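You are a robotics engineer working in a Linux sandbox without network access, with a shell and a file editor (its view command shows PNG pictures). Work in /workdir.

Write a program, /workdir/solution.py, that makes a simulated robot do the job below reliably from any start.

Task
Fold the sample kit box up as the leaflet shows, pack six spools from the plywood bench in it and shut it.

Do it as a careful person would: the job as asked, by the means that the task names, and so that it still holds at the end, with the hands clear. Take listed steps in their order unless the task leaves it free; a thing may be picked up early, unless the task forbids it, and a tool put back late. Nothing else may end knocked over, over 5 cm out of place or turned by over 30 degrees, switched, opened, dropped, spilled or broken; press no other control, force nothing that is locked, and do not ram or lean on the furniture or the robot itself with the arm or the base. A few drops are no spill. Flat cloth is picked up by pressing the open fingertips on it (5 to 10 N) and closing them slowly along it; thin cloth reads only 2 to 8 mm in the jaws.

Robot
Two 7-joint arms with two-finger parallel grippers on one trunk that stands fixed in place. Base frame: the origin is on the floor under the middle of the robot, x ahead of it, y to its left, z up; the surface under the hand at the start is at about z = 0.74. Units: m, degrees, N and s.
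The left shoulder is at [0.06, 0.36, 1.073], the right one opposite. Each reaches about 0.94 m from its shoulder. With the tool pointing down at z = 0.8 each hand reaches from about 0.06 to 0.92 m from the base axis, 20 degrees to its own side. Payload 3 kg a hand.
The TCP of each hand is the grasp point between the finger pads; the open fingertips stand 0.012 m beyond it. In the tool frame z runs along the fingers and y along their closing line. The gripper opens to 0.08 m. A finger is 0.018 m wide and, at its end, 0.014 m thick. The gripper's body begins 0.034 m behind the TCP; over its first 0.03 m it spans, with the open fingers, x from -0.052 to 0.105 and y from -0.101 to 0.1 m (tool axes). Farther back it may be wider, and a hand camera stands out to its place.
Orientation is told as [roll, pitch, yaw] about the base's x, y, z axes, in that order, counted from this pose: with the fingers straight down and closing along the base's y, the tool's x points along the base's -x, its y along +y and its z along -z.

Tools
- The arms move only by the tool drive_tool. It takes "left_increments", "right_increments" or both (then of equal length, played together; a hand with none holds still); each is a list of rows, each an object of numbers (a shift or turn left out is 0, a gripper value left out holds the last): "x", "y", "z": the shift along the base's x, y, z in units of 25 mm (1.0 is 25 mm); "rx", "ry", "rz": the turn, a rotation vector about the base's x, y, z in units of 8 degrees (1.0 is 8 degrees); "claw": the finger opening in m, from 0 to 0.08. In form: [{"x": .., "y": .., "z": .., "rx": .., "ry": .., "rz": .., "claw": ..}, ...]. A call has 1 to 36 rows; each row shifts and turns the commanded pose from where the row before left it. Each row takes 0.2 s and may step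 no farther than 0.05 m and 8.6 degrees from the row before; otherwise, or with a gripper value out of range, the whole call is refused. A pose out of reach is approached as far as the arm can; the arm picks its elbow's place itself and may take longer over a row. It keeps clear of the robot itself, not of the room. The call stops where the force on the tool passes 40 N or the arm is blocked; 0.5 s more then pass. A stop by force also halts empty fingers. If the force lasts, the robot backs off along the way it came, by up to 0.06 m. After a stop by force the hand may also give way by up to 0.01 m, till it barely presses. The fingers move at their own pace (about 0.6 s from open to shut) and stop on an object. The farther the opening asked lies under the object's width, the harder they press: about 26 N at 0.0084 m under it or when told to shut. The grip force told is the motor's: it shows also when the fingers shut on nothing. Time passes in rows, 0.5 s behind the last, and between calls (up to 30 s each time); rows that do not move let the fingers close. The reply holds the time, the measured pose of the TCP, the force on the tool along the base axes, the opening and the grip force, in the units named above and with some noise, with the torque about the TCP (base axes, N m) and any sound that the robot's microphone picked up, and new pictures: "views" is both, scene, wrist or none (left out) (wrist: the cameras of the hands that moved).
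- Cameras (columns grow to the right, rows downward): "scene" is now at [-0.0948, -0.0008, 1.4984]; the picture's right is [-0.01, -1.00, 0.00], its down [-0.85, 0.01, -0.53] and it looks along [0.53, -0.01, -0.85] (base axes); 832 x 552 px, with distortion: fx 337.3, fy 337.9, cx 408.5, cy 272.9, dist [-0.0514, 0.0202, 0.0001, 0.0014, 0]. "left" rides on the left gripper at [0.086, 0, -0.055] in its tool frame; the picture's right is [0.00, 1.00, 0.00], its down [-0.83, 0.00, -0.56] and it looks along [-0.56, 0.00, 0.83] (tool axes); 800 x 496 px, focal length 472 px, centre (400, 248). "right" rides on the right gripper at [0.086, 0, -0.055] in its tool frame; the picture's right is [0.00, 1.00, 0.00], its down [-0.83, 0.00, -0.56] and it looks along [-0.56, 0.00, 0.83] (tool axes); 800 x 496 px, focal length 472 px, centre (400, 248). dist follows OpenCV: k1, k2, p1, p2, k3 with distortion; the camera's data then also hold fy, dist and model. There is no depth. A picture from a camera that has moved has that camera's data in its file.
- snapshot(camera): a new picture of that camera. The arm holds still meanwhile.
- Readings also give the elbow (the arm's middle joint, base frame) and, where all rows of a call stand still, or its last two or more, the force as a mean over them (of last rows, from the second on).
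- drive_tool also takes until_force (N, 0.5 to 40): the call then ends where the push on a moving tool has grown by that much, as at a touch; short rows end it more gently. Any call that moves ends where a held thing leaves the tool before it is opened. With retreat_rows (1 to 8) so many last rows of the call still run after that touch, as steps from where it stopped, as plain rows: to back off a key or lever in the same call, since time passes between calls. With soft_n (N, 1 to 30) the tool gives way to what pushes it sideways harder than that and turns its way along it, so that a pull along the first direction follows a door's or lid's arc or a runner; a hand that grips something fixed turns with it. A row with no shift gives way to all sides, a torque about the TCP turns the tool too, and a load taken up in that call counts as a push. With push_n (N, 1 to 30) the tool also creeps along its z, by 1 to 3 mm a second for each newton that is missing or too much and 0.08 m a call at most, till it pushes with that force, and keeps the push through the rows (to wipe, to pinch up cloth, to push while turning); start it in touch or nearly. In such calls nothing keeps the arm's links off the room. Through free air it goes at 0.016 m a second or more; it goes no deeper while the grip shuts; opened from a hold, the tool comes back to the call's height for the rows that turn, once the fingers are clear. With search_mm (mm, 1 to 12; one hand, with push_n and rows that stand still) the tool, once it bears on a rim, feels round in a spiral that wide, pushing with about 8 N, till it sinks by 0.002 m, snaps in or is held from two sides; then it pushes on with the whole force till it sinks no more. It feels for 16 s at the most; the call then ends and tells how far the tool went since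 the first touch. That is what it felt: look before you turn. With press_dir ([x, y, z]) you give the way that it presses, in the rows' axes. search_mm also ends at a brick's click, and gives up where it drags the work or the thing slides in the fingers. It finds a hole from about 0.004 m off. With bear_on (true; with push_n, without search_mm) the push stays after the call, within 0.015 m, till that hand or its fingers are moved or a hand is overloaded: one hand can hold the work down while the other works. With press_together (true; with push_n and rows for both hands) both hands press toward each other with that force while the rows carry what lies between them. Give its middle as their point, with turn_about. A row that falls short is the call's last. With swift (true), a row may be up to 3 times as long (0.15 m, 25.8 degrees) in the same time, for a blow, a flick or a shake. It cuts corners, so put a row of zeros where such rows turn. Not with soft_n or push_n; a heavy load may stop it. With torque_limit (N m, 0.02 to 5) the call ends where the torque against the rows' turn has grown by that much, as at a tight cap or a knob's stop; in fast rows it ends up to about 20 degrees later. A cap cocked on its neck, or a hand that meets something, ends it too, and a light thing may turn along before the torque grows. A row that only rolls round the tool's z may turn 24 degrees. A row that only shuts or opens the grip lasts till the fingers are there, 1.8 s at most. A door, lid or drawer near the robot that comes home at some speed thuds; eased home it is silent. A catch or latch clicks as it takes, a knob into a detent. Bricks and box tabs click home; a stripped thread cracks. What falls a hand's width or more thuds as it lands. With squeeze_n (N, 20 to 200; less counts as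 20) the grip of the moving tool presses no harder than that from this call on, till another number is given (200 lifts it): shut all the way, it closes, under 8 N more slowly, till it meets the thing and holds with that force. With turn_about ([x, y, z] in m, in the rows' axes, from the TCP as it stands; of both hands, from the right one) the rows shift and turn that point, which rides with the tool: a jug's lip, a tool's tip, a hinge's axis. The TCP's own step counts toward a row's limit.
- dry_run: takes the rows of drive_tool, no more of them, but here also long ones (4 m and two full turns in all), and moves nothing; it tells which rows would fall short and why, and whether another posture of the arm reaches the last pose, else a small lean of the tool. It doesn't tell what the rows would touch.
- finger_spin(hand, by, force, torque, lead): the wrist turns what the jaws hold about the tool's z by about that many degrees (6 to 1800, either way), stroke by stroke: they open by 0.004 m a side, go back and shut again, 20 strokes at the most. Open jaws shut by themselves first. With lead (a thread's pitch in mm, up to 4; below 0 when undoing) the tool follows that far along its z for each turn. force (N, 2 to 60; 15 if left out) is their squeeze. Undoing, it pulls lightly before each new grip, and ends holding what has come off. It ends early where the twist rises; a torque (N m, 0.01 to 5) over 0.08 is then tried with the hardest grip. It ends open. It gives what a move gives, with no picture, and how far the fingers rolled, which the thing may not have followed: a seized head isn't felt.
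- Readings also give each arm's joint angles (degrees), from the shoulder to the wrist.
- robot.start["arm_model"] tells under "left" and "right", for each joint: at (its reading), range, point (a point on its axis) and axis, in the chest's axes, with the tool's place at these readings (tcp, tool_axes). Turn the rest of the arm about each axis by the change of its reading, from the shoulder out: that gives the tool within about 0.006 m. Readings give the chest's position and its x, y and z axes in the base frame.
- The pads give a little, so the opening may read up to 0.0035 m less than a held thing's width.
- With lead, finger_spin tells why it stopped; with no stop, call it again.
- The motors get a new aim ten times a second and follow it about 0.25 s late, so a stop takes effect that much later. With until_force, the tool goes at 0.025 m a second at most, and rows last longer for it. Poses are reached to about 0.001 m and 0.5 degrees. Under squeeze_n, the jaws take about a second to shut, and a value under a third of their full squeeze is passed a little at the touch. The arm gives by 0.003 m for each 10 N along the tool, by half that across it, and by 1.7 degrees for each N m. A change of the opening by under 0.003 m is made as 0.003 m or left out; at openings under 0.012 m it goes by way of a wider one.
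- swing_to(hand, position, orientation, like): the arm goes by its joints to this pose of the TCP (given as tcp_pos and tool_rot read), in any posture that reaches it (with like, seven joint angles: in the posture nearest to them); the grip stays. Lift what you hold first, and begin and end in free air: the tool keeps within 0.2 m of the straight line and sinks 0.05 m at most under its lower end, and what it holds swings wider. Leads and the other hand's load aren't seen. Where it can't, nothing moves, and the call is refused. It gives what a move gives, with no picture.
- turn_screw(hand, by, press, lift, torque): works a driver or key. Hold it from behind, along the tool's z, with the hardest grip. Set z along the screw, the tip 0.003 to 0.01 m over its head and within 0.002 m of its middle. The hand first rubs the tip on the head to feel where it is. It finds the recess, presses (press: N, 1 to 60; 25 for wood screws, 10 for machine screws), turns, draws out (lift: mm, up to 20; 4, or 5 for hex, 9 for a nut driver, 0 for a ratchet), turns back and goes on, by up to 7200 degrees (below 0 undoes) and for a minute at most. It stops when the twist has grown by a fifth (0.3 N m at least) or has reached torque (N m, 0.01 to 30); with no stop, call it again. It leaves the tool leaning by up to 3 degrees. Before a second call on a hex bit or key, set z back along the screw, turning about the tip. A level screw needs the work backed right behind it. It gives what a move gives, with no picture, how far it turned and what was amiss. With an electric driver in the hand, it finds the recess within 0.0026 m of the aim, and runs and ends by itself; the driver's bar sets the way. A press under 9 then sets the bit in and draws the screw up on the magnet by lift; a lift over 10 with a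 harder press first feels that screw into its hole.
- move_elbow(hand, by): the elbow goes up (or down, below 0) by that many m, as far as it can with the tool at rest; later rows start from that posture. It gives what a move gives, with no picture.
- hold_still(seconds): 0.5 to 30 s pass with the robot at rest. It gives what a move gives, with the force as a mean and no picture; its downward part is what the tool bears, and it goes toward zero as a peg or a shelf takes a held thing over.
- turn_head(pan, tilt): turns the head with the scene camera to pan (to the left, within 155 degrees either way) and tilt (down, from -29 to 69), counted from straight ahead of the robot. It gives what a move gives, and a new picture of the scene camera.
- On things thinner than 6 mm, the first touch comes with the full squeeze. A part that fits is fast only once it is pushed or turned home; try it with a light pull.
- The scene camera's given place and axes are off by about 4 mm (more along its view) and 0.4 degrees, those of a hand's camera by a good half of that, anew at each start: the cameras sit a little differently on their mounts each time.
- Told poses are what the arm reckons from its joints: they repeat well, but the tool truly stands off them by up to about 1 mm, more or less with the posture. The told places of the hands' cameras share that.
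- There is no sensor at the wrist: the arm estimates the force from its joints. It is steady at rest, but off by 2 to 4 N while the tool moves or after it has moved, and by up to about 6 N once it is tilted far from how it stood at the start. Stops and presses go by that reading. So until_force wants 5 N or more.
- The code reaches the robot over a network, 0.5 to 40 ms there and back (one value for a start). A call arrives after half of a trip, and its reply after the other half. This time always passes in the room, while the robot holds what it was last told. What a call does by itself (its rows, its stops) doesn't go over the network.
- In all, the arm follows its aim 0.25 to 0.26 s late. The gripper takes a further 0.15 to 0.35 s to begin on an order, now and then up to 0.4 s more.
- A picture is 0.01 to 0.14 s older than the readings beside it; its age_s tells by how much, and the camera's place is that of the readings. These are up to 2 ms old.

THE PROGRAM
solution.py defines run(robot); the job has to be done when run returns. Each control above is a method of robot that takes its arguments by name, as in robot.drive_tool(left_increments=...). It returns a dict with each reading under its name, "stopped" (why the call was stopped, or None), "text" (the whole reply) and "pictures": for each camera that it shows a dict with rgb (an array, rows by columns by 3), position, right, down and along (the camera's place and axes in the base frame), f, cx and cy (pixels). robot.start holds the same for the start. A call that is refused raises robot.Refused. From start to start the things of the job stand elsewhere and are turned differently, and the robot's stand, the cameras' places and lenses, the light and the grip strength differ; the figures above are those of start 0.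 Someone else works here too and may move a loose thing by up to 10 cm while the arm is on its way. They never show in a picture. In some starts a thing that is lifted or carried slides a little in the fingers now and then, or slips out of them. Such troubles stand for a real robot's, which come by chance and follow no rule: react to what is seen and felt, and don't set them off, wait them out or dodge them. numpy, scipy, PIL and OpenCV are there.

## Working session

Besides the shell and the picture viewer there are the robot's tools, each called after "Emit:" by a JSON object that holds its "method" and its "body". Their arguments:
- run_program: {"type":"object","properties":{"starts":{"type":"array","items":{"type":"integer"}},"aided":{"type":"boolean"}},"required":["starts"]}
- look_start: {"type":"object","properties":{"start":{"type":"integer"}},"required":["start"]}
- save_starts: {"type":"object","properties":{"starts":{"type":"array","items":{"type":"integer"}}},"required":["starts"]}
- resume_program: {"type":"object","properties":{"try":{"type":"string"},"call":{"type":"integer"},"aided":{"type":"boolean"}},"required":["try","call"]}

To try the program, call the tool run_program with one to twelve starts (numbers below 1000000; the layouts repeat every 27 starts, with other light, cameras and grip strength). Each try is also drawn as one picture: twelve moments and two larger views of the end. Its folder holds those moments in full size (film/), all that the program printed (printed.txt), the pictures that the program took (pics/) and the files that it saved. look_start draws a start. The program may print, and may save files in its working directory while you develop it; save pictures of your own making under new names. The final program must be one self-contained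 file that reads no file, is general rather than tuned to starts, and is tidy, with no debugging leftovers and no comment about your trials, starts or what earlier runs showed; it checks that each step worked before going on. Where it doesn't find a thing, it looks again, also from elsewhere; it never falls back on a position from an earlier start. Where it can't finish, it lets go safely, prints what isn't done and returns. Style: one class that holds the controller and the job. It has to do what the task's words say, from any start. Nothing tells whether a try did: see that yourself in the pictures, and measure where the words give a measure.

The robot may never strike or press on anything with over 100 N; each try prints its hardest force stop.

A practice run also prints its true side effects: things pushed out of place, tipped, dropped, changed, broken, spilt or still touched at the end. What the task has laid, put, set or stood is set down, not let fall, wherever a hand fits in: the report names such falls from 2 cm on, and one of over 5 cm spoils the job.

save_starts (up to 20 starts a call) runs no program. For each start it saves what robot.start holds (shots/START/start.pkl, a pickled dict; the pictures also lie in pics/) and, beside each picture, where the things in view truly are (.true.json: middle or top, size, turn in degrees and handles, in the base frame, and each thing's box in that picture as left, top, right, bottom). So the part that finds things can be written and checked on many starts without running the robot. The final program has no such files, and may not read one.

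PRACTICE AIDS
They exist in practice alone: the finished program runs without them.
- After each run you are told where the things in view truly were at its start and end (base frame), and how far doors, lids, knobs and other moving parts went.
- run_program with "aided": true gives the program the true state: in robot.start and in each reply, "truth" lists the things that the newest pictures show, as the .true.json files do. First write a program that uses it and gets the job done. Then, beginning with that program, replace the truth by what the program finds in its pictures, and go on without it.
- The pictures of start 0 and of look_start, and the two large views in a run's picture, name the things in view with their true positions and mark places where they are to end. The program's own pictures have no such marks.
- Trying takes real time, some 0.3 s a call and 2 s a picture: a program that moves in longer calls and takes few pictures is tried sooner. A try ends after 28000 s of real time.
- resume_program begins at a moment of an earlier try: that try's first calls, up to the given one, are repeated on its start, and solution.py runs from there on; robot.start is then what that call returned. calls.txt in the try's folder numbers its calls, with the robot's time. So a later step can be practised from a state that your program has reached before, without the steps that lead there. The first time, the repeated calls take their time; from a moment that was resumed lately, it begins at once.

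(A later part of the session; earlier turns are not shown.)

Emit:
{"method": "run_program", "body": {"starts": [27,29,30,31,32,33,34,35,36,37,39,40], "aided": true}}

```text
start 27: the program ran to its end; ended at 772 s after 412 calls; force stops 6, the hardest at 40 N; side effects: none; picture: runs/054_start27/film.png
truly, at the start (base frame, m): sample kit box middle [0.395, -0.022, 0.741], turned -84.0 degrees; spool middle [0.489, 0.175, 0.752], turned -54.0 degrees; sample kit box inside top [0.397, -0.022, 0.743], turned -84.0 degrees; spool middle [0.514, -0.206, 0.752], turned 40.0 degrees; spool middle [0.347, -0.218, 0.752], turned -11.0 degrees; spool middle [0.319, 0.225, 0.752], turned -96.0 degrees; spool middle [0.241, 0.185, 0.752], turned -72.0 degrees; spool middle [0.353, -0.297, 0.752], turned 38.0 degrees; sample kit box left lid wing middle [0.568, 0.102, 0.741], turned to 0.0 degrees (shut 90.0, open 0.0); sample kit box left back ear middle [0.476, 0.102, 0.741], turned to 0.0 degrees (shut 90.0, open 0.0); sample kit box right back ear middle [0.499, -0.128, 0.741], turned to 0.0 degrees (shut 90.0, open 0.0); sample kit box left side middle [0.383, 0.093, 0.741], turned to 0.0 degrees (shut 90.0, open 0.0); sample kit box right side middle [0.407, -0.137, 0.741], turned to 0.0 degrees (shut 90.0, open 0.0); sample kit box right lid wing middle [0.589, -0.109, 0.741], turned to 0.0 degrees (shut 90.0, open 0.0); sample kit box lid middle [0.576, -0.004, 0.741], turned to 0.0 degrees (shut 90.0, open 0.0); sample kit box lid flap middle [0.659, 0.005, 0.741], turned to 0.0 degrees (shut 90.0, open 0.0)
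truly, at the end (base frame, m): sample kit box middle [0.346, -0.02, 0.741], turned -74.0 degrees; spool middle [0.49, 0.261, 0.752], turned -50.0 degrees; sample kit box inside top [0.347, -0.02, 0.743], turned -74.0 degrees; spool middle [0.514, -0.206, 0.752], turned 40.0 degrees; spool middle [0.347, -0.218, 0.752], turned -11.0 degrees; spool middle [0.319, 0.225, 0.752], turned -96.0 degrees; spool middle [0.241, 0.185, 0.752], turned -72.0 degrees; spool middle [0.353, -0.297, 0.752], turned 38.0 degrees; sample kit box left lid wing middle [0.48, 0.117, 0.801], turned to 73.0 degrees (shut 90.0, open 0.0); sample kit box lid flap middle [0.57, 0.045, 0.834], turned to 54.4 degrees (shut 90.0, open 0.0); sample kit box right lid wing middle [0.531, -0.062, 0.802], turned to 81.1 degrees (shut 90.0, open 0.0); sample kit box left back ear middle [0.393, 0.066, 0.763], turned to 86.4 degrees (shut 90.0, open 0.0); sample kit box lid middle [0.51, 0.027, 0.786], turned to 7.5 degrees (shut 90.0, open 0.0); sample kit box right side middle [0.372, -0.111, 0.763], turned to 89.4 degrees (shut 90.0, open 0.0); sample kit box right back ear middle [0.432, -0.068, 0.763], turned to 86.0 degrees (shut 90.0, open 0.0); sample kit box left side middle [0.32, 0.07, 0.763], turned to 90.1 degrees (shut 90.0, open 0.0)
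truly, parts that move: sample kit box left lid wing turns from 90 (shut) to 0 (open) degrees: 0 at the start, -0.1 to 161.3 on the way, 73 at the end; sample kit box left back ear turns from 90 (shut) to 0 (open) degrees: 0 at the start, -16.9 to 149.7 on the way, 86.4 at the end; sample kit box right back ear turns from 90 (shut) to 0 (open) degrees: 0 at the start, -35.7 to 149.2 on the way, 86 at the end; sample kit box left side turns from 90 (shut) to 0 (open) degrees: 0 at the start, 0 to 148.3 on the way, 90.1 at the end; sample kit box right side turns from 90 (shut) to 0 (open) degrees: 0 at the start, 0 to 148.3 on the way, 89.4 at the end; sample kit box right lid wing turns from 90 (shut) to 0 (open) degrees: 0 at the start, 0 to 168.9 on the way, 81.1 at the end; sample kit box lid turns from 90 (shut) to 0 (open) degrees: 0 at the start, -1.4 to 27.3 on the way, 7.5 at the end; sample kit box lid flap turns from 90 (shut) to 0 (open) degrees: 0 at the start, 0 to 98.3 on the way, 54.4 at the end
folding the lid's right wing: stopped in row 3 (left hand): the force on the tool passed its limit at 40 N 
folding the flap: stopped in row 2 (right hand): the force on the tool passed its limit at 40 N 
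folding the lid's left wing: stopped in row 2 (left hand): the force on the tool passed its limit at 40 N 
folding the lid's left wing: stopped in row 2 (left hand): the force on the tool passed its limit at 40 N 
folding the lid's left wing: stopped in row 3 (left hand): the force on the tool passed its limit at 40 N 
Not done: folding the lid's left wing, and all that follows it.
end call 412 t772 cpu72

start 29: the program ran to its end; ended at 548 s after 289 calls; force stops 3, the hardest at 40 N; side effects: none; picture: runs/054_start29/film.png
truly, at the start (base frame, m): sample kit box middle [0.486, -0.128, 0.741], turned -74.0 degrees; spool middle [0.405, 0.046, 0.752], turned -55.0 degrees; sample kit box inside top [0.488, -0.128, 0.743], turned -74.0 degrees; spool middle [0.599, -0.39, 0.752], turned 5.0 degrees; spool middle [0.465, -0.332, 0.752], turned 2.0 degrees; spool middle [0.395, -0.403, 0.752], turned -10.0 degrees; spool middle [0.484, 0.163, 0.752], turned -40.0 degrees; spool middle [0.57, 0.106, 0.752], turned -58.0 degrees; sample kit box right front ear middle [0.427, -0.266, 0.741], turned to -0.0 degrees (shut 90.0, open 0.0); sample kit box right side middle [0.519, -0.239, 0.741], turned to 0.0 degrees (shut 90.0, open 0.0); sample kit box left side middle [0.454, -0.017, 0.741], turned to 0.0 degrees (shut 90.0, open 0.0); sample kit box left front ear middle [0.363, -0.044, 0.741], turned to -0.0 degrees (shut 90.0, open 0.0); sample kit box inner wall middle [0.35, -0.168, 0.741], turned to -0.0 degrees (shut 90.0, open 0.0); sample kit box wall top middle [0.373, -0.161, 0.741], turned to -0.0 degrees (shut 90.0, open 0.0); sample kit box front wall middle [0.397, -0.155, 0.741], turned to -0.0 degrees (shut 90.0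, open 0.0); sample kit box left back ear middle [0.543, 0.008, 0.741], turned to 0.0 degrees (shut 90.0, open 0.0)
truly, at the end (base frame, m): sample kit box middle [0.43, -0.166, 0.741], turned -120.0 degrees; spool middle [0.405, 0.046, 0.752], turned -55.0 degrees; sample kit box inside top [0.431, -0.167, 0.743], turned -120.0 degrees; spool middle [0.599, -0.39, 0.752], turned 5.0 degrees; spool middle [0.465, -0.332, 0.752], turned 2.0 degrees; spool middle [0.395, -0.403, 0.752], turned -10.0 degrees; spool middle [0.484, 0.163, 0.752], turned -40.0 degrees; spool middle [0.57, 0.106, 0.752], turned -58.0 degrees; sample kit box right lid wing middle [0.523, -0.327, 0.81], turned to 77.4 degrees (shut 90.0, open 0.0); sample kit box lid flap middle [0.635, -0.284, 0.842], turned to 0.1 degrees (shut 90.0, open 0.0); sample kit box right back ear middle [0.456, -0.262, 0.763], turned to 86.3 degrees (shut 90.0, open 0.0); sample kit box lid middle [0.575, -0.249, 0.796], turned to 9.0 degrees (shut 90.0, open 0.0); sample kit box left side middle [0.477, -0.084, 0.763], turned to 88.8 degrees (shut 90.0, open 0.0); sample kit box left front ear middle [0.404, -0.074, 0.764], turned to 89.5 degrees (shut 90.0, open 0.0); sample kit box right side middle [0.383, -0.248, 0.763], turned to 88.8 degrees (shut 90.0, open 0.0); sample kit box wall top middle [0.371, -0.132, 0.785], turned to 80.7 degrees (shut 90.0, open 0.0)
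truly, parts that move: sample kit box right front ear turns from 90 (shut) to 0 (open) degrees: -0 at the start, -27.9 to 149.9 on the way, 89.5 at the end; sample kit box right side turns from 90 (shut) to 0 (open) degrees: 0 at the start, 0 to 146.4 on the way, 88.8 at the end; sample kit box left side turns from 90 (shut) to 0 (open) degrees: 0 at the start, 0 to 145.9 on the way, 88.8 at the end; sample kit box left front ear turns from 90 (shut) to 0 (open) degrees: -0 at the start, -27.6 to 149.9 on the way, 89.5 at the end; sample kit box inner wall turns from 90 (shut) to 0 (open) degrees: -0 at the start, -0 to 111.4 on the way, 98.2 at the end; sample kit box wall top turns from 90 (shut) to 0 (open) degrees: -0 at the start, -0 to 84 on the way, 80.7 at the end; sample kit box front wall turns from 90 (shut) to 0 (open) degrees: -0 at the start, -0 to 91 on the way, 89.4 at the end; sample kit box left back ear turns from 90 (shut) to 0 (open) degrees: 0 at the start, -12.4 to 149.6 on the way, 85.9 at the end
folding the lid's right wing: stopped in row 2 (left hand): the force on the tool passed its limit at 40 N 
folding the lid's right wing: stopped in row 4 (right hand): the force on the tool passed its limit at 40 N 
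folding the lid's right wing: stopped in row 3 (right hand): the force on the tool passed its limit at 40 N 
Not done: folding the lid's right wing, and all that follows it.
end call 289 t548 cpu50

start 30: the program ran to its end; ended at 554 s after 314 calls; force stops 3, the hardest at 40 N; side effects: none; picture: runs/054_start30/film.png
truly, at the start (base frame, m): sample kit box middle [0.493, 0.03, 0.741], turned -88.0 degrees; spool middle [0.438, 0.31, 0.752], turned -47.0 degrees; sample kit box inside top [0.495, 0.03, 0.743], turned -88.0 degrees; spool middle [0.433, -0.166, 0.752], turned 22.0 degrees; spool middle [0.597, -0.162, 0.752], turned 8.0 degrees; spool middle [0.33, 0.235, 0.752], turned -87.0 degrees; spool middle [0.337, -0.141, 0.752], turned -29.0 degrees; spool middle [0.519, 0.374, 0.752], turned -91.0 degrees; sample kit box right side middle [0.496, -0.086, 0.741], turned to 0.0 degrees (shut 90.0, open 0.0); sample kit box right back ear middle [0.589, -0.083, 0.741], turned to 0.0 degrees (shut 90.0, open 0.0); sample kit box left side middle [0.49, 0.145, 0.741], turned to 0.0 degrees (shut 90.0, open 0.0); sample kit box left front ear middle [0.395, 0.142, 0.741], turned to -0.0 degrees (shut 90.0, open 0.0); sample kit box right front ear middle [0.401, -0.088, 0.741], turned to -0.0 degrees (shut 90.0, open 0.0); sample kit box left back ear middle [0.583, 0.147, 0.741], turned to 0.0 degrees (shut 90.0, open 0.0); sample kit box right lid wing middle [0.68, -0.071, 0.741], turned to 0.0 degrees (shut 90.0, open 0.0); sample kit box back wall middle [0.587, 0.032, 0.741], turned to -0.0 degrees (shut 90.0, open 0.0)
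truly, at the end (base frame, m): sample kit box middle [0.493, 0.04, 0.741], turned -97.0 degrees; spool middle [0.438, 0.31, 0.752], turned -47.0 degrees; sample kit box inside top [0.494, 0.04, 0.743], turned -97.0 degrees; spool middle [0.433, -0.166, 0.752], turned 22.0 degrees; spool middle [0.597, -0.162, 0.752], turned 8.0 degrees; spool middle [0.33, 0.235, 0.752], turned -87.0 degrees; spool middle [0.337, -0.141, 0.752], turned -29.0 degrees; spool middle [0.519, 0.374, 0.752], turned -91.0 degrees; sample kit box right side middle [0.482, -0.054, 0.763], turned to 88.9 degrees (shut 90.0, open 0.0); sample kit box right lid wing middle [0.646, -0.071, 0.805], turned to 76.4 degrees (shut 90.0, open 0.0); sample kit box left side middle [0.503, 0.134, 0.763], turned to 89.8 degrees (shut 90.0, open 0.0); sample kit box right back ear middle [0.554, -0.037, 0.763], turned to 86.3 degrees (shut 90.0, open 0.0); sample kit box left back ear middle [0.57, 0.101, 0.763], turned to 86.5 degrees (shut 90.0, open 0.0); sample kit box left lid wing middle [0.676, 0.125, 0.792], turned to 1.3 degrees (shut 90.0, open 0.0); sample kit box wall top middle [0.424, 0.048, 0.785], turned to 85.4 degrees (shut 90.0, open 0.0); sample kit box inner wall middle [0.428, 0.048, 0.764], turned to 93.6 degrees (shut 90.0, open 0.0)
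truly, parts that move: sample kit box right side turns from 90 (shut) to 0 (open) degrees: 0 at the start, 0 to 146.6 on the way, 88.9 at the end; sample kit box right back ear turns from 90 (shut) to 0 (open) degrees: 0 at the start, -12.8 to 149.8 on the way, 86.3 at the end; sample kit box left side turns from 90 (shut) to 0 (open) degrees: 0 at the start, 0 to 146.3 on the way, 89.8 at the end; sample kit box left front ear turns from 90 (shut) to 0 (open) degrees: -0 at the start, -27.9 to 149.9 on the way, 89.5 at the end; sample kit box right front ear turns from 90 (shut) to 0 (open) degrees: -0 at the start, -28 to 149.5 on the way, 89.5 at the end; sample kit box left back ear turns from 90 (shut) to 0 (open) degrees: 0 at the start, -12.8 to 150.1 on the way, 86.5 at the end; sample kit box right lid wing turns from 90 (shut) to 0 (open) degrees: 0 at the start, 0 to 165.1 on the way, 76.4 at the end; sample kit box back wall turns from 90 (shut) to 0 (open) degrees: -0 at the start, -0.1 to 90.6 on the way, 23.6 at the end
rolling the front in: the pictures do not show the box as it should be
folding the lid's right wing: stopped in row 4 (right hand): the force on the tool passed its limit at 40 N 
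folding the lid's right wing: stopped in row 5 (right hand): the force on the tool passed its limit at 40 N 
Not done: folding the lid's right wing, and all that follows it.
end call 314 t554 cpu50

start 31: the program ran to its end; ended at 1387 s after 661 calls; force stops 4, the hardest at 40 N; side effects: none; picture: runs/054_start31/film.png
truly, at the start (base frame, m): sample kit box middle [0.399, -0.04, 0.741], turned -86.0 degrees; spool middle [0.512, 0.244, 0.752], turned -30.0 degrees; sample kit box inside top [0.401, -0.04, 0.743], turned -86.0 degrees; spool middle [0.46, 0.159, 0.752], turned -42.0 degrees; spool middle [0.263, -0.266, 0.752], turned -1.0 degrees; spool middle [0.289, 0.189, 0.752], turned -67.0 degrees; spool middle [0.325, -0.345, 0.752], turned -8.0 degrees; spool middle [0.396, -0.277, 0.752], turned 7.0 degrees; sample kit box left back ear middle [0.484, 0.082, 0.741], turned to 0.0 degrees (shut 90.0, open 0.0); sample kit box left lid wing middle [0.576, 0.078, 0.741], turned to 0.0 degrees (shut 90.0, open 0.0); sample kit box left side middle [0.392, 0.076, 0.741], turned to 0.0 degrees (shut 90.0, open 0.0); sample kit box right back ear middle [0.5, -0.149, 0.741], turned to 0.0 degrees (shut 90.0, open 0.0); sample kit box back wall middle [0.492, -0.034, 0.741], turned to -0.0 degrees (shut 90.0, open 0.0); sample kit box right lid wing middle [0.59, -0.133, 0.741], turned to 0.0 degrees (shut 90.0, open 0.0); sample kit box right side middle [0.407, -0.155, 0.741], turned to 0.0 degrees (shut 90.0, open 0.0); sample kit box lid middle [0.58, -0.028, 0.741], turned to 0.0 degrees (shut 90.0, open 0.0)
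truly, at the end (base frame, m): sample kit box middle [0.383, -0.078, 0.741], turned -120.0 degrees; spool middle [0.338, -0.111, 0.755], turned 0.0 degrees; sample kit box inside top [0.385, -0.079, 0.743], turned -120.0 degrees; spool middle [0.389, -0.022, 0.755], turned -42.0 degrees; spool middle [0.382, -0.137, 0.755], turned -8.0 degrees; spool middle [0.433, -0.047, 0.755], turned -30.0 degrees; spool middle [0.364, -0.066, 0.755], turned -67.0 degrees; spool middle [0.396, -0.277, 0.752], turned 7.0 degrees; sample kit box right lid wing middle [0.46, -0.227, 0.831], turned to 83.5 degrees (shut 90.0, open 0.0); sample kit box lid flap middle [0.55, -0.172, 0.883], turned to 58.5 degrees (shut 90.0, open 0.0); sample kit box lid middle [0.514, -0.152, 0.818], turned to 5.3 degrees (shut 90.0, open 0.0); sample kit box right back ear middle [0.41, -0.173, 0.763], turned to 86.1 degrees (shut 90.0, open 0.0); sample kit box left side middle [0.43, 0.004, 0.763], turned to 89.9 degrees (shut 90.0, open 0.0); sample kit box left lid wing middle [0.55, -0.068, 0.831], turned to 83.8 degrees (shut 90.0, open 0.0); sample kit box right side middle [0.337, -0.16, 0.763], turned to 89.3 degrees (shut 90.0, open 0.0); sample kit box back wall middle [0.46, -0.121, 0.756], turned to 41.1 degrees (shut 90.0, open 0.0)
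truly, parts that move: sample kit box left back ear turns from 90 (shut) to 0 (open) degrees: 0 at the start, -39 to 149.2 on the way, 86.1 at the end; sample kit box left lid wing turns from 90 (shut) to 0 (open) degrees: 0 at the start, -0.1 to 147.4 on the way, 83.8 at the end; sample kit box left side turns from 90 (shut) to 0 (open) degrees: 0 at the start, 0 to 149.1 on the way, 89.9 at the end; sample kit box right back ear turns from 90 (shut) to 0 (open) degrees: 0 at the start, -40.5 to 149.3 on the way, 86.1 at the end; sample kit box back wall turns from 90 (shut) to 0 (open) degrees: -0 at the start, -1.7 to 90.6 on the way, 41.1 at the end; sample kit box right lid wing turns from 90 (shut) to 0 (open) degrees: 0 at the start, 0 to 172 on the way, 83.5 at the end; sample kit box right side turns from 90 (shut) to 0 (open) degrees: 0 at the start, 0 to 149.5 on the way, 89.3 at the end; sample kit box lid turns from 90 (shut) to 0 (open) degrees: 0 at the start, -1.6 to 9.3 on the way, 5.3 at the end
folding the lid's right wing: stopped in row 2 (left hand): the force on the tool passed its limit at 40 N 
folding the flap: stopped in row 8 (left hand): the force on the tool passed its limit at 40 N 
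packing spool 1: the spool is not where it was
packing spool 2: the spool is not where it was
packing spool 3: the spool is not where it was
packing spool 4: the spool is not where it was
packing spool 4: the spool is not where it was
packing spool 4: the spool is not where it was
packing spool 4: the spool is not where it was
packing spool 5: the spool is not where it was
packing spool 5: the spool is not where it was
packing spool 6: the spool is not where it was
packing spool 6: the spool is not where it was
packing spool 6: the spool is not where it was
packing spool 6: the spool is not where it was
packing spool 6: the spool is not where it was
packing spool 6: the spool is not where it was
packing spool 6: the spool is not where it was
packing spool 6: the spool is not where it was
Not done: packing spool 6, and all that follows it.
end call 661 t1387 cpu325

start 32: the program ran to its end; ended at 800 s after 432 calls; force stops 0; side effects: none; picture: runs/054_start32/film.png
truly, at the start (base frame, m): sample kit box middle [0.418, 0.0, 0.741], turned -70.0 degrees; spool middle [0.502, -0.192, 0.752], turned 44.0 degrees; sample kit box inside top [0.42, 0.0, 0.743], turned -70.0 degrees; spool middle [0.331, -0.187, 0.752], turned 3.0 degrees; spool middle [0.509, 0.251, 0.752], turned -78.0 degrees; spool middle [0.419, 0.307, 0.752], turned -28.0 degrees; spool middle [0.409, -0.194, 0.752], turned 4.0 degrees; spool middle [0.349, 0.224, 0.752], turned -112.0 degrees; sample kit box left lid wing middle [0.556, 0.162, 0.741], turned to 0.0 degrees (shut 90.0, open 0.0); sample kit box right back ear middle [0.545, -0.077, 0.741], turned to 0.0 degrees (shut 90.0, open 0.0); sample kit box right side middle [0.458, -0.109, 0.741],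 turned to 0.0 degrees (shut 90.0, open 0.0); sample kit box lid flap middle [0.668, 0.09, 0.741], turned to 0.0 degrees (shut 90.0, open 0.0); sample kit box right lid wing middle [0.627, -0.037, 0.741], turned to 0.0 degrees (shut 90.0, open 0.0); sample kit box lid middle [0.589, 0.061, 0.741], turned to 0.0 degrees (shut 90.0, open 0.0); sample kit box left back ear middle [0.466, 0.14, 0.741], turned to 0.0 degrees (shut 90.0, open 0.0); sample kit box right front ear middle [0.368, -0.141, 0.741], turned to -0.0 degrees (shut 90.0, open 0.0)
truly, at the end (base frame, m): sample kit box middle [0.414, -0.003, 0.741], turned -69.0 degrees; sample kit box inside top [0.415, -0.002, 0.743], turned -69.0 degrees; sample kit box left back ear middle [0.453, 0.087, 0.763], turned to 89.3 degrees (shut 90.0, open 0.0); sample kit box right side middle [0.447, -0.091, 0.763], turned to 89.6 degrees (shut 90.0, open 0.0); sample kit box right lid wing middle [0.45, -0.083, 0.765], turned to 93.6 degrees (shut 90.0, open 0.0); sample kit box left lid wing middle [0.387, 0.083, 0.765], turned to 91.0 degrees (shut 90.0, open 0.0); sample kit box left side middle [0.38, 0.085, 0.763], turned to 89.6 degrees (shut 90.0, open 0.0); sample kit box back wall middle [0.482, 0.023, 0.763], turned to 87.2 degrees (shut 90.0, open 0.0); sample kit box lid middle [0.421, 0.0, 0.781], turned to 95.3 degrees (shut 90.0, open 0.0); sample kit box wall top middle [0.35, -0.027, 0.785], turned to 89.0 degrees (shut 90.0, open 0.0); sample kit box inner wall middle [0.353, -0.026, 0.764], turned to 90.1 degrees (shut 90.0, open 0.0); sample kit box front wall middle [0.347, -0.028, 0.763], turned to 89.3 degrees (shut 90.0, open 0.0); sample kit box lid flap middle [0.358, -0.024, 0.761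], turned to 84.2 degrees (shut 90.0, open 0.0)
truly, parts that move: sample kit box left lid wing turns from 90 (shut) to 0 (open) degrees: 0 at the start, 0 to 160.8 on the way, 91 at the end; sample kit box right back ear turns from 90 (shut) to 0 (open) degrees: 0 at the start, -12.9 to 149.1 on the way, 90 at the end; sample kit box right side turns from 90 (shut) to 0 (open) degrees: 0 at the start, 0 to 146.5 on the way, 89.6 at the end; sample kit box lid flap turns from 90 (shut) to 0 (open) degrees: 0 at the start, 0 to 112.3 on the way, 84.2 at the end; sample kit box right lid wing turns from 90 (shut) to 0 (open) degrees: 0 at the start, 0 to 162.5 on the way, 93.6 at the end; sample kit box lid turns from 90 (shut) to 0 (open) degrees: 0 at the start, -0.3 to 95.3 on the way, 95.3 at the end; sample kit box left back ear turns from 90 (shut) to 0 (open) degrees: 0 at the start, -15 to 149.5 on the way, 89.3 at the end; sample kit box right front ear turns from 90 (shut) to 0 (open) degrees: -0 at the start, -27.9 to 149.6 on the way, 89.5 at the end
While carrying a spool: stopped in row 4 (right hand): the held thing left the tool; the commanded pose is now the measured one
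packing spool 1: the spool has slipped out of the grip
The box is folded, packed and shut.
end call 432 t800 cpu76

start 33: the program ran to its end; ended at 5 s after 12 calls; force stops 0; side effects: none; picture: runs/054_start33/film.png
truly, at the start (base frame, m): sample kit box middle [0.375, 0.012, 0.741], turned -75.0 degrees; spool middle [0.268, 0.187, 0.752], turned -70.0 degrees; sample kit box inside top [0.376, 0.012, 0.743], turned -75.0 degrees; spool middle [0.361, 0.208, 0.752], turned -94.0 degrees; spool middle [0.519, -0.243, 0.752], turned 64.0 degrees; spool middle [0.441, -0.331, 0.752], turned 44.0 degrees; spool middle [0.443, 0.193, 0.752], turned -44.0 degrees; spool middle [0.265, -0.224, 0.752], turned -49.0 degrees; sample kit box left lid wing middle [0.525, 0.161, 0.741], turned to 0.0 degrees (shut 90.0, open 0.0); sample kit box right side middle [0.405, -0.1, 0.741], turned to 0.0 degrees (shut 90.0, open 0.0); sample kit box right back ear middle [0.494, -0.076, 0.741], turned to 0.0 degrees (shut 90.0, open 0.0); sample kit box left back ear middle [0.435, 0.147, 0.741], turned to 0.0 degrees (shut 90.0, open 0.0); sample kit box lid middle [0.55, 0.058, 0.741], turned to 0.0 degrees (shut 90.0, open 0.0); sample kit box lid flap middle [0.631, 0.08, 0.741], turned to 0.0 degrees (shut 90.0, open 0.0); sample kit box back wall middle [0.465, 0.036, 0.741], turned to -0.0 degrees (shut 90.0, open 0.0); sample kit box right front ear middle [0.312, -0.124, 0.741], turned to -0.0 degrees (shut 90.0, open 0.0)
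truly, at the end (base frame, m): sample kit box middle [0.375, 0.012, 0.741], turned -75.0 degrees; spool middle [0.268, 0.187, 0.752], turned -70.0 degrees; sample kit box inside top [0.376, 0.012, 0.743], turned -75.0 degrees; spool middle [0.361, 0.208, 0.752], turned -94.0 degrees; spool middle [0.519, -0.243, 0.752], turned 64.0 degrees; spool middle [0.441, -0.331, 0.752], turned 44.0 degrees; spool middle [0.443, 0.193, 0.752], turned -44.0 degrees; spool middle [0.265, -0.224, 0.752], turned -49.0 degrees; sample kit box left lid wing middle [0.525, 0.161, 0.741], turned to 0.0 degrees (shut 90.0, open 0.0); sample kit box left back ear middle [0.435, 0.147, 0.741], turned to 0.0 degrees (shut 90.0, open 0.0)
truly, parts that move: sample kit box left lid wing turns from 90 (shut) to 0 (open) degrees: 0 at the start, 0 to 0 on the way, 0 at the end; sample kit box right side turns from 90 (shut) to 0 (open) degrees: 0 at the start, 0 to 0 on the way, 0 at the end; sample kit box right back ear turns from 90 (shut) to 0 (open) degrees: 0 at the start, 0 to 0 on the way, 0 at the end; sample kit box left back ear turns from 90 (shut) to 0 (open) degrees: 0 at the start, 0 to 0 on the way, 0 at the end; sample kit box lid turns from 90 (shut) to 0 (open) degrees: 0 at the start, 0 to 0 on the way, 0 at the end; sample kit box lid flap turns from 90 (shut) to 0 (open) degrees: 0 at the start, 0 to 0 on the way, 0 at the end; sample kit box back wall turns from 90 (shut) to 0 (open) degrees: -0 at the start, -0 to -0 on the way, -0 at the end; sample kit box right front ear turns from 90 (shut) to 0 (open) degrees: -0 at the start, -0 to -0 on the way, -0 at the end
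Not done: the flat box was not found, and all that follows it.
end call 12 t5 cpu3

start 34: the program ran to its end; ended at 851 s after 479 calls; force stops 7, the hardest at 40 N; side effects: none; picture: runs/054_start34/film.png
truly, at the start (base frame, m): sample kit box middle [0.576, 0.013, 0.741], turned -85.0 degrees; spool middle [0.598, -0.302, 0.752], turned 30.0 degrees; sample kit box inside top [0.578, 0.013, 0.743], turned -85.0 degrees; spool middle [0.505, -0.229, 0.752], turned -19.0 degrees; spool middle [0.631, -0.2, 0.752], turned 38.0 degrees; spool middle [0.501, 0.255, 0.752], turned -96.0 degrees; spool middle [0.667, 0.229, 0.752], turned -35.0 degrees; spool middle [0.643, 0.309, 0.752], turned -46.0 degrees; sample kit box left side middle [0.566, 0.128, 0.741], turned to 0.0 degrees (shut 90.0, open 0.0); sample kit box left front ear middle [0.471, 0.12, 0.741], turned to -0.0 degrees (shut 90.0, open 0.0); sample kit box left back ear middle [0.659, 0.135, 0.741], turned to 0.0 degrees (shut 90.0, open 0.0); sample kit box right front ear middle [0.49, -0.11, 0.741], turned to -0.0 degrees (shut 90.0, open 0.0); sample kit box right side middle [0.585, -0.103, 0.741], turned to 0.0 degrees (shut 90.0, open 0.0); sample kit box left lid wing middle [0.751, 0.133, 0.741], turned to 0.0 degrees (shut 90.0, open 0.0); sample kit box front wall middle [0.483, 0.005, 0.741], turned to -0.0 degrees (shut 90.0, open 0.0); sample kit box back wall middle [0.669, 0.02, 0.741], turned to -0.0 degrees (shut 90.0, open 0.0)
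truly, at the end (base frame, m): sample kit box middle [0.49, 0.128, 0.741], turned -74.0 degrees; spool middle [0.645, 0.386, 0.752], turned -45.0 degrees; sample kit box inside top [0.492, 0.128, 0.743], turned -74.0 degrees; spool middle [0.505, -0.229, 0.752], turned -19.0 degrees; spool middle [0.631, -0.2, 0.752], turned 38.0 degrees; spool middle [0.501, 0.255, 0.752], turned -97.0 degrees; spool middle [0.667, 0.229, 0.752], turned -35.0 degrees; spool middle [0.598, -0.302, 0.752], turned 30.0 degrees; sample kit box left lid wing middle [0.625, 0.263, 0.802], turned to 73.2 degrees (shut 90.0, open 0.0); sample kit box left side middle [0.465, 0.219, 0.763], turned to 88.7 degrees (shut 90.0, open 0.0); sample kit box right side middle [0.515, 0.036, 0.763], turned to 88.7 degrees (shut 90.0, open 0.0); sample kit box left back ear middle [0.538, 0.214, 0.763], turned to 86.5 degrees (shut 90.0, open 0.0); sample kit box right back ear middle [0.576, 0.079, 0.763], turned to 86.0 degrees (shut 90.0, open 0.0); sample kit box wall top middle [0.424, 0.109, 0.785], turned to 80.9 degrees (shut 90.0, open 0.0); sample kit box inner wall middle [0.428, 0.11, 0.764], turned to 98.1 degrees (shut 90.0, open 0.0); sample kit box lid flap middle [0.715, 0.19, 0.834], turned to 52.1 degrees (shut 90.0, open 0.0)
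truly, parts that move: sample kit box left side turns from 90 (shut) to 0 (open) degrees: 0 at the start, 0 to 146.3 on the way, 88.7 at the end; sample kit box left front ear turns from 90 (shut) to 0 (open) degrees: -0 at the start, -27.9 to 149.5 on the way, 89.5 at the end; sample kit box left back ear turns from 90 (shut) to 0 (open) degrees: 0 at the start, -12.8 to 150.2 on the way, 86.5 at the end; sample kit box right front ear turns from 90 (shut) to 0 (open) degrees: -0 at the start, -27.9 to 149.7 on the way, 89.5 at the end; sample kit box right side turns from 90 (shut) to 0 (open) degrees: 0 at the start, 0 to 146.4 on the way, 88.7 at the end; sample kit box left lid wing turns from 90 (shut) to 0 (open) degrees: 0 at the start, -2.9 to 160.6 on the way, 73.2 at the end; sample kit box front wall turns from 90 (shut) to 0 (open) degrees: -0 at the start, -0 to 91 on the way, 89.4 at the end; sample kit box back wall turns from 90 (shut) to 0 (open) degrees: -0 at the start, -0.9 to 90.6 on the way, 19.6 at the end
folding the lid's right wing: stopped in row 3 (left hand): the force on the tool passed its limit at 40 N 
folding the flap: stopped in row 2 (right hand): the force on the tool passed its limit at 40 N 
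While looking: the pictures do not show the box as it should be
While looking: the pictures do not show the box as it should be
While looking: the pictures do not show the box as it should be
folding the flap: the pictures do not show the box as it should be
folding the flap: stopped in row 3 (left hand): the force on the tool passed its limit at 40 N 
folding the flap: stopped in row 23 (left hand): the force on the tool passed its limit at 40 N 
folding the lid's left wing: stopped in row 3 (left hand): the force on the tool passed its limit at 40 N 
folding the lid's left wing: stopped in row 3 (left hand): the force on the tool passed its limit at 40 N 
folding the lid's left wing: stopped in row 3 (left hand): the force on the tool passed its limit at 40 N 
Not done: folding the lid's left wing, and all that follows it.
end call 479 t850 cpu110

start 35: the program ran to its end; ended at 824 s after 451 calls; force stops 0; side effects: none; picture: runs/054_start35/film.png
truly, at the start (base frame, m): sample kit box middle [0.466, -0.116, 0.741], turned -97.0 degrees; spool middle [0.432, -0.277, 0.752], turned 12.0 degrees; sample kit box inside top [0.467, -0.117, 0.743], turned -97.0 degrees; spool middle [0.558, 0.121, 0.752], turned -32.0 degrees; spool middle [0.525, -0.395, 0.752], turned 46.0 degrees; spool middle [0.611, 0.196, 0.752], turned -104.0 degrees; spool middle [0.516, -0.3, 0.752], turned 41.0 degrees; spool middle [0.332, 0.14, 0.752], turned -60.0 degrees; sample kit box right side middle [0.451, -0.231, 0.741], turned to 0.0 degrees (shut 90.0, open 0.0); sample kit box left side middle [0.48, -0.002, 0.741], turned to 0.0 degrees (shut 90.0, open 0.0); sample kit box right back ear middle [0.543, -0.243, 0.741], turned to 0.0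 degrees (shut 90.0, open 0.0); sample kit box left back ear middle [0.572, -0.014, 0.741], turned to 0.0 degrees (shut 90.0, open 0.0); sample kit box right front ear middle [0.356, -0.219, 0.741], turned to -0.0 degrees (shut 90.0, open 0.0); sample kit box left front ear middle [0.386, 0.01, 0.741], turned to -0.0 degrees (shut 90.0, open 0.0); sample kit box right lid wing middle [0.634, -0.245, 0.741], turned to 0.0 degrees (shut 90.0, open 0.0); sample kit box back wall middle [0.558, -0.128, 0.741], turned to -0.0 degrees (shut 90.0, open 0.0)
truly, at the end (base frame, m): sample kit box middle [0.461, -0.126, 0.741], turned -94.0 degrees; sample kit box inside top [0.462, -0.126, 0.743], turned -94.0 degrees; sample kit box left side middle [0.467, -0.032, 0.763], turned to 89.6 degrees (shut 90.0, open 0.0); sample kit box left lid wing middle [0.472, -0.036, 0.765], turned to 87.5 degrees (shut 90.0, open 0.0); sample kit box right side middle [0.454, -0.22, 0.763], turned to 89.6 degrees (shut 90.0, open 0.0); sample kit box right lid wing middle [0.46, -0.213, 0.766], turned to 96.8 degrees (shut 90.0, open 0.0); sample kit box lid middle [0.468, -0.126, 0.782], turned to 95.1 degrees (shut 90.0, open 0.0); sample kit box wall top middle [0.392, -0.121, 0.785], turned to 88.4 degrees (shut 90.0, open 0.0); sample kit box back wall middle [0.533, -0.131, 0.763], turned to 87.3 degrees (shut 90.0, open 0.0); sample kit box inner wall middle [0.396, -0.121, 0.764], turned to 90.6 degrees (shut 90.0, open 0.0); sample kit box lid flap middle [0.401, -0.122, 0.762], turned to 84.5 degrees (shut 90.0, open 0.0); sample kit box front wall middle [0.389, -0.121, 0.763], turned to 89.3 degrees (shut 90.0, open 0.0)
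truly, parts that move: sample kit box right side turns from 90 (shut) to 0 (open) degrees: 0 at the start, 0 to 149 on the way, 89.6 at the end; sample kit box left side turns from 90 (shut) to 0 (open) degrees: 0 at the start, 0 to 146.4 on the way, 89.6 at the end; sample kit box right back ear turns from 90 (shut) to 0 (open) degrees: 0 at the start, -17.9 to 149.8 on the way, 90 at the end; sample kit box left back ear turns from 90 (shut) to 0 (open) degrees: 0 at the start, -12.9 to 149.9 on the way, 86.4 at the end; sample kit box right front ear turns from 90 (shut) to 0 (open) degrees: -0 at the start, -38.7 to 149.4 on the way, 89.5 at the end; sample kit box left front ear turns from 90 (shut) to 0 (open) degrees: -0 at the start, -27.9 to 149.4 on the way, 89.5 at the end; sample kit box right lid wing turns from 90 (shut) to 0 (open) degrees: 0 at the start, 0 to 165.4 on the way, 96.8 at the end; sample kit box back wall turns from 90 (shut) to 0 (open) degrees: -0 at the start, -0.7 to 90.6 on the way, 87.3 at the end
The box is folded, packed and shut.
end call 451 t824 cpu75

start 36: the program ran to its end; ended at 689 s after 370 calls; force stops 5, the hardest at 42 N; side effects: none; picture: runs/054_start36/film.png
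truly, at the start (base frame, m): sample kit box middle [0.446, -0.106, 0.741], turned -87.0 degrees; spool middle [0.459, -0.312, 0.752], turned 70.0 degrees; sample kit box inside top [0.448, -0.105, 0.743], turned -87.0 degrees; spool middle [0.385, 0.148, 0.752], turned -99.0 degrees; spool middle [0.352, -0.283, 0.752], turned -38.0 degrees; spool middle [0.339, -0.371, 0.752], turned 16.0 degrees; spool middle [0.309, 0.127, 0.752], turned -68.0 degrees; spool middle [0.507, 0.129, 0.752], turned -32.0 degrees; sample kit box left back ear middle [0.533, 0.014, 0.741], turned to 0.0 degrees (shut 90.0, open 0.0); sample kit box left lid wing middle [0.624, 0.009, 0.741], turned to 0.0 degrees (shut 90.0, open 0.0); sample kit box right back ear middle [0.544, -0.216, 0.741], turned to 0.0 degrees (shut 90.0, open 0.0); sample kit box right side middle [0.452, -0.221, 0.741], turned to 0.0 degrees (shut 90.0, open 0.0); sample kit box right lid wing middle [0.635, -0.202, 0.741], turned to 0.0 degrees (shut 90.0, open 0.0); sample kit box left side middle [0.44, 0.01, 0.741], turned to 0.0 degrees (shut 90.0, open 0.0); sample kit box right front ear middle [0.356, -0.226, 0.741], turned to -0.0 degrees (shut 90.0, open 0.0); box leaflet middle [0.83, -0.073, 0.873], turned -91.0 degrees
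truly, at the end (base frame, m): sample kit box middle [0.454, -0.108, 0.741], turned -98.0 degrees; spool middle [0.459, -0.312, 0.752], turned 70.0 degrees; sample kit box inside top [0.456, -0.108, 0.743], turned -98.0 degrees; spool middle [0.385, 0.148, 0.752], turned -99.0 degrees; spool middle [0.352, -0.283, 0.752], turned -38.0 degrees; spool middle [0.339, -0.371, 0.752], turned 16.0 degrees; spool middle [0.309, 0.127, 0.752], turned -68.0 degrees; spool middle [0.507, 0.129, 0.752], turned -32.0 degrees; sample kit box right lid wing middle [0.607, -0.223, 0.801], turned to 83.4 degrees (shut 90.0, open 0.0); sample kit box left side middle [0.467, -0.015, 0.763], turned to 89.0 degrees (shut 90.0, open 0.0); sample kit box right side middle [0.44, -0.201, 0.763], turned to 90.3 degrees (shut 90.0, open 0.0); sample kit box right back ear middle [0.513, -0.187, 0.763], turned to 86.1 degrees (shut 90.0, open 0.0); sample kit box left back ear middle [0.533, -0.049, 0.763], turned to 86.5 degrees (shut 90.0, open 0.0); sample kit box left lid wing middle [0.642, -0.029, 0.786], turned to 1.2 degrees (shut 90.0, open 0.0); sample kit box wall top middle [0.386, -0.098, 0.785], turned to 85.7 degrees (shut 90.0, open 0.0); sample kit box inner wall middle [0.39, -0.099, 0.764], turned to 93.3 degrees (shut 90.0, open 0.0)
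truly, parts that move: sample kit box left back ear turns from 90 (shut) to 0 (open) degrees: 0 at the start, -13 to 150.1 on the way, 86.5 at the end; sample kit box left lid wing turns from 90 (shut) to 0 (open) degrees: 0 at the start, 0 to 5.6 on the way, 1.2 at the end; sample kit box right back ear turns from 90 (shut) to 0 (open) degrees: 0 at the start, -21.2 to 149.4 on the way, 86.1 at the end; sample kit box right side turns from 90 (shut) to 0 (open) degrees: 0 at the start, 0 to 150.4 on the way, 90.3 at the end; sample kit box right lid wing turns from 90 (shut) to 0 (open) degrees: 0 at the start, 0 to 172 on the way, 83.4 at the end; sample kit box left side turns from 90 (shut) to 0 (open) degrees: 0 at the start, 0 to 146.6 on the way, 89 at the end; sample kit box right front ear turns from 90 (shut) to 0 (open) degrees: -0 at the start, -44.1 to 149.5 on the way, 89.5 at the end; sample kit box left front ear turns from 90 (shut) to 0 (open) degrees: -0 at the start, -28.1 to 149.6 on the way, 86.3 at the end
folding the flap: stopped in row 3 (left hand): the force on the tool passed its limit at 42 N 
folding the flap: stopped in row 3 (left hand): the force on the tool passed its limit at 40 N 
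folding the flap: stopped in row 3 (left hand): the force on the tool passed its limit at 40 N 
folding the flap: stopped in row 3 (left hand): the force on the tool passed its limit at 40 N 
Not done: folding the flap, and all that follows it.
end call 370 t689 cpu63

start 37: the program ran to its end; ended at 692 s after 379 calls; force stops 5, the hardest at 40 N; side effects: none; picture: runs/054_start37/film.png
truly, at the start (base frame, m): sample kit box middle [0.421, -0.043, 0.741], turned -98.0 degrees; spool middle [0.414, -0.298, 0.752], turned 62.0 degrees; sample kit box inside top [0.423, -0.043, 0.743], turned -98.0 degrees; spool middle [0.343, 0.151, 0.752], turned -67.0 degrees; spool middle [0.285, -0.249, 0.752], turned -32.0 degrees; spool middle [0.453, 0.137, 0.752], turned -75.0 degrees; spool middle [0.348, -0.398, 0.752], turned 5.0 degrees; spool middle [0.44, 0.22, 0.752], turned -93.0 degrees; sample kit box left back ear middle [0.53, 0.058, 0.741], turned to 0.0 degrees (shut 90.0, open 0.0); sample kit box right lid wing middle [0.588, -0.174, 0.741], turned to 0.0 degrees (shut 90.0, open 0.0); sample kit box left lid wing middle [0.619, 0.035, 0.741], turned to 0.0 degrees (shut 90.0, open 0.0); sample kit box left side middle [0.438, 0.072, 0.741], turned to 0.0 degrees (shut 90.0, open 0.0); sample kit box right back ear middle [0.496, -0.171, 0.741], turned to 0.0 degrees (shut 90.0, open 0.0); sample kit box back wall middle [0.514, -0.056, 0.741], turned to -0.0 degrees (shut 90.0, open 0.0); sample kit box lid middle [0.601, -0.069, 0.741], turned to 0.0 degrees (shut 90.0, open 0.0); sample kit box left front ear middle [0.344, 0.085, 0.741], turned to -0.0 degrees (shut 90.0, open 0.0)
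truly, at the end (base frame, m): sample kit box middle [0.408, -0.04, 0.741], turned -106.0 degrees; spool middle [0.414, -0.298, 0.752], turned 62.0 degrees; sample kit box inside top [0.41, -0.04, 0.743], turned -106.0 degrees; spool middle [0.343, 0.151, 0.752], turned -67.0 degrees; spool middle [0.285, -0.249, 0.752], turned -32.0 degrees; spool middle [0.453, 0.137, 0.752], turned -75.0 degrees; spool middle [0.348, -0.398, 0.752], turned 5.0 degrees; spool middle [0.44, 0.22, 0.752], turned -93.0 degrees; sample kit box right lid wing middle [0.542, -0.176, 0.802], turned to 75.3 degrees (shut 90.0, open 0.0); sample kit box left side middle [0.434, 0.051, 0.763], turned to 89.3 degrees (shut 90.0, open 0.0); sample kit box right back ear middle [0.456, -0.126, 0.763], turned to 86.3 degrees (shut 90.0, open 0.0); sample kit box right side middle [0.382, -0.13, 0.763], turned to 89.9 degrees (shut 90.0, open 0.0); sample kit box lid flap middle [0.631, -0.104, 0.835], turned to 55.6 degrees (shut 90.0, open 0.0); sample kit box lid middle [0.573, -0.087, 0.787], turned to 7.5 degrees (shut 90.0, open 0.0); sample kit box left back ear middle [0.495, 0.008, 0.763], turned to 86.5 degrees (shut 90.0, open 0.0); sample kit box left lid wing middle [0.593, 0.002, 0.803], turned to 82.8 degrees (shut 90.0, open 0.0)
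truly, parts that move: sample kit box left back ear turns from 90 (shut) to 0 (open) degrees: 0 at the start, -28.8 to 150.1 on the way, 86.5 at the end; sample kit box right lid wing turns from 90 (shut) to 0 (open) degrees: 0 at the start, 0 to 160.3 on the way, 75.3 at the end; sample kit box left lid wing turns from 90 (shut) to 0 (open) degrees: 0 at the start, 0 to 172 on the way, 82.8 at the end; sample kit box left side turns from 90 (shut) to 0 (open) degrees: 0 at the start, 0 to 146.8 on the way, 89.3 at the end; sample kit box right back ear turns from 90 (shut) to 0 (open) degrees: 0 at the start, -16.2 to 149.5 on the way, 86.3 at the end; sample kit box back wall turns from 90 (shut) to 0 (open) degrees: -0 at the start, -0.5 to 90.6 on the way, 20.1 at the end; sample kit box lid turns from 90 (shut) to 0 (open) degrees: 0 at the start, -1.3 to 27.9 on the way, 7.5 at the end; sample kit box left front ear turns from 90 (shut) to 0 (open) degrees: -0 at the start, -28.9 to 150 on the way, 86.3 at the end
folding the lid's right wing: stopped in row 3 (right hand): the force on the tool passed its limit at 40 N 
folding the lid's right wing: stopped in row 3 (right hand): the force on the tool passed its limit at 40 N 
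folding the lid's right wing: stopped in row 3 (right hand): the force on the tool passed its limit at 40 N 
Not done: folding the lid's right wing, and all that follows it.
end call 379 t692 cpu61

start 39: the program ran to its end; ended at 1135 s after 605 calls; force stops 6, the hardest at 40 N; side effects: none; picture: runs/054_start39/film.png
truly, at the start (base frame, m): sample kit box middle [0.428, -0.055, 0.741], turned -103.0 degrees; spool middle [0.351, -0.272, 0.752], turned -44.0 degrees; sample kit box inside top [0.429, -0.055, 0.743], turned -103.0 degrees; spool middle [0.476, 0.142, 0.752], turned -7.0 degrees; spool middle [0.315, 0.191, 0.752], turned -100.0 degrees; spool middle [0.385, 0.12, 0.752], turned -107.0 degrees; spool middle [0.544, -0.298, 0.752], turned 9.0 degrees; spool middle [0.496, -0.373, 0.752], turned 3.0 degrees; sample kit box left back ear middle [0.543, 0.038, 0.741], turned to 0.0 degrees (shut 90.0, open 0.0); sample kit box left side middle [0.453, 0.058, 0.741], turned to 0.0 degrees (shut 90.0, open 0.0); sample kit box left lid wing middle [0.63, 0.008, 0.741], turned to 0.0 degrees (shut 90.0, open 0.0); sample kit box right back ear middle [0.493, -0.188, 0.741], turned to 0.0 degrees (shut 90.0, open 0.0); sample kit box left front ear middle [0.36, 0.079, 0.741], turned to -0.0 degrees (shut 90.0, open 0.0); sample kit box back wall middle [0.519, -0.075, 0.741], turned to -0.0 degrees (shut 90.0, open 0.0); sample kit box right lid wing middle [0.584, -0.198, 0.741], turned to 0.0 degrees (shut 90.0, open 0.0); sample kit box right side middle [0.402, -0.168, 0.741], turned to 0.0 degrees (shut 90.0, open 0.0)
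truly, at the end (base frame, m): sample kit box middle [0.434, -0.059, 0.741], turned -103.0 degrees; spool middle [0.474, -0.014, 0.755], turned -7.0 degrees; sample kit box inside top [0.436, -0.059, 0.743], turned -103.0 degrees; spool middle [0.4, -0.105, 0.755], turned -44.0 degrees; spool middle [0.45, -0.114, 0.755], turned 9.0 degrees; spool middle [0.46, -0.063, 0.755], turned 3.0 degrees; spool middle [0.385, 0.12, 0.752], turned -107.0 degrees; spool middle [0.315, 0.191, 0.752], turned -100.0 degrees; sample kit box right lid wing middle [0.555, -0.179, 0.827], turned to 90.7 degrees (shut 90.0, open 0.0); sample kit box left side middle [0.456, 0.033, 0.763], turned to 89.3 degrees (shut 90.0, open 0.0); sample kit box right back ear middle [0.486, -0.143, 0.763], turned to 86.0 degrees (shut 90.0, open 0.0); sample kit box right side middle [0.412, -0.15, 0.763], turned to 90.0 degrees (shut 90.0, open 0.0); sample kit box lid flap middle [0.631, -0.106, 0.874], turned to 55.9 degrees (shut 90.0, open 0.0); sample kit box left lid wing middle [0.596, -0.006, 0.827], turned to 93.3 degrees (shut 90.0, open 0.0); sample kit box lid middle [0.584, -0.094, 0.813], turned to -0.2 degrees (shut 90.0, open 0.0); sample kit box left back ear middle [0.518, -0.007, 0.763], turned to 86.3 degrees (shut 90.0, open 0.0)
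truly, parts that move: sample kit box left back ear turns from 90 (shut) to 0 (open) degrees: 0 at the start, -39.1 to 149.7 on the way, 86.3 at the end; sample kit box left side turns from 90 (shut) to 0 (open) degrees: 0 at the start, 0 to 149.1 on the way, 89.3 at the end; sample kit box left lid wing turns from 90 (shut) to 0 (open) degrees: 0 at the start, 0 to 161.7 on the way, 93.3 at the end; sample kit box right back ear turns from 90 (shut) to 0 (open) degrees: 0 at the start, -27.9 to 149.5 on the way, 86 at the end; sample kit box left front ear turns from 90 (shut) to 0 (open) degrees: -0 at the start, -39.1 to 149.9 on the way, 89.5 at the end; sample kit box back wall turns from 90 (shut) to 0 (open) degrees: -0 at the start, -0.6 to 90.6 on the way, 41 at the end; sample kit box right lid wing turns from 90 (shut) to 0 (open) degrees: 0 at the start, 0 to 162.6 on the way, 90.7 at the end; sample kit box right side turns from 90 (shut) to 0 (open) degrees: 0 at the start, 0 to 146.3 on the way, 90 at the end
folding the right side: the pictures do not show the box as it should be
packing spool 1: the spool is not where it was
packing spool 1: the spool is not where it was
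packing spool 2: the spool is not where it was
packing spool 3: the spool is not where it was
packing spool 4: the spool is not where it was
packing spool 4: the spool is not where it was
packing spool 4: the spool is not where it was
packing spool 4: the spool is not where it was
packing spool 4: the spool is not where it was
packing spool 4: the spool is not where it was
packing spool 5: the spool is not where it was
packing spool 5: the spool is not where it was
packing spool 5: the spool is not where it was
packing spool 5: the spool is not where it was
packing spool 5: the spool is not where it was
packing spool 5: the spool is not where it was
packing spool 5: the spool is not where it was
packing spool 5: the spool is not where it was
Not done: packing spool 5, and all that follows it.
end call 605 t1135 cpu222

start 40: the program ran to its end; ended at 840 s after 465 calls; force stops 2, the hardest at 40 N; side effects: none; picture: runs/054_start40/film.png
truly, at the start (base frame, m): sample kit box middle [0.495, 0.022, 0.741], turned -109.0 degrees; spool middle [0.642, -0.217, 0.752], turned 0.0 degrees; sample kit box inside top [0.497, 0.021, 0.743], turned -109.0 degrees; spool middle [0.482, -0.186, 0.752], turned 14.0 degrees; spool middle [0.398, 0.217, 0.752], turned -102.0 degrees; spool middle [0.509, -0.294, 0.752], turned -12.0 degrees; spool middle [0.475, 0.294, 0.752], turned -44.0 degrees; spool middle [0.554, 0.24, 0.752], turned -38.0 degrees; sample kit box left front ear middle [0.442, 0.162, 0.741], turned to -0.0 degrees (shut 90.0, open 0.0); sample kit box left side middle [0.532, 0.132, 0.741], turned to 0.0 degrees (shut 90.0, open 0.0); sample kit box front wall middle [0.407, 0.052, 0.741], turned to -0.0 degrees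 (shut 90.0, open 0.0); sample kit box wall top middle [0.383, 0.06, 0.741], turned to -0.0 degrees (shut 90.0, open 0.0); sample kit box left back ear middle [0.62, 0.102, 0.741], turned to 0.0 degrees (shut 90.0, open 0.0); sample kit box inner wall middle [0.36, 0.067, 0.741], turned to 0.0 degrees (shut 90.0, open 0.0); sample kit box right lid wing middle [0.636, -0.137, 0.741], turned to 0.0 degrees (shut 90.0, open 0.0); sample kit box right back ear middle [0.546, -0.117, 0.741], turned to 0.0 degrees (shut 90.0, open 0.0)
truly, at the end (base frame, m): sample kit box middle [0.496, 0.02, 0.741], turned -108.0 degrees; sample kit box inside top [0.498, 0.02, 0.743], turned -108.0 degrees; sample kit box left side middle [0.525, 0.11, 0.763], turned to 89.5 degrees (shut 90.0, open 0.0); sample kit box right lid wing middle [0.474, -0.065, 0.766], turned to 94.8 degrees (shut 90.0, open 0.0); sample kit box right side middle [0.468, -0.069, 0.763], turned to 89.5 degrees (shut 90.0, open 0.0); sample kit box left lid wing middle [0.529, 0.105, 0.766], turned to 87.5 degrees (shut 90.0, open 0.0); sample kit box left front ear middle [0.452, 0.105, 0.763], turned to 89.5 degrees (shut 90.0, open 0.0); sample kit box right back ear middle [0.54, -0.067, 0.763], turned to 89.3 degrees (shut 90.0, open 0.0); sample kit box wall top middle [0.431, 0.041, 0.785], turned to 82.0 degrees (shut 90.0, open 0.0); sample kit box lid middle [0.503, 0.018, 0.782], turned to 95.0 degrees (shut 90.0, open 0.0); sample kit box inner wall middle [0.435, 0.04, 0.764], turned to 97.0 degrees (shut 90.0, open 0.0); sample kit box front wall middle [0.428, 0.042, 0.763], turned to 89.4 degrees (shut 90.0, open 0.0); sample kit box lid flap middle [0.439, 0.039, 0.762], turned to 84.6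 degrees (shut 90.0, open 0.0); sample kit box back wall middle [0.566, -0.002, 0.763], turned to 87.2 degrees (shut 90.0, open 0.0)
truly, parts that move: sample kit box left front ear turns from 90 (shut) to 0 (open) degrees: -0 at the start, -27.9 to 149.6 on the way, 89.5 at the end; sample kit box left side turns from 90 (shut) to 0 (open) degrees: 0 at the start, 0 to 146.4 on the way, 89.5 at the end; sample kit box front wall turns from 90 (shut) to 0 (open) degrees: -0 at the start, -0 to 91 on the way, 89.4 at the end; sample kit box wall top turns from 90 (shut) to 0 (open) degrees: -0 at the start, -0.2 to 85.8 on the way, 82 at the end; sample kit box left back ear turns from 90 (shut) to 0 (open) degrees: 0 at the start, -27.9 to 149.7 on the way, 86.2 at the end; sample kit box inner wall turns from 90 (shut) to 0 (open) degrees: 0 at the start, 0 to 110.8 on the way, 97 at the end; sample kit box right lid wing turns from 90 (shut) to 0 (open) degrees: 0 at the start, 0 to 165.6 on the way, 94.8 at the end; sample kit box right back ear turns from 90 (shut) to 0 (open) degrees: 0 at the start, -12.8 to 150.1 on the way, 89.3 at the end
packing spool 4: the spool is not where it was
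packing spool 5: the spool is not where it was
While carrying a spool: stopped in row 9 (right hand): the held thing left the tool; the commanded pose is now the measured one
packing spool 6: the spool has slipped out of the grip
The box is folded, packed and shut.
end call 465 t840 cpu93
```

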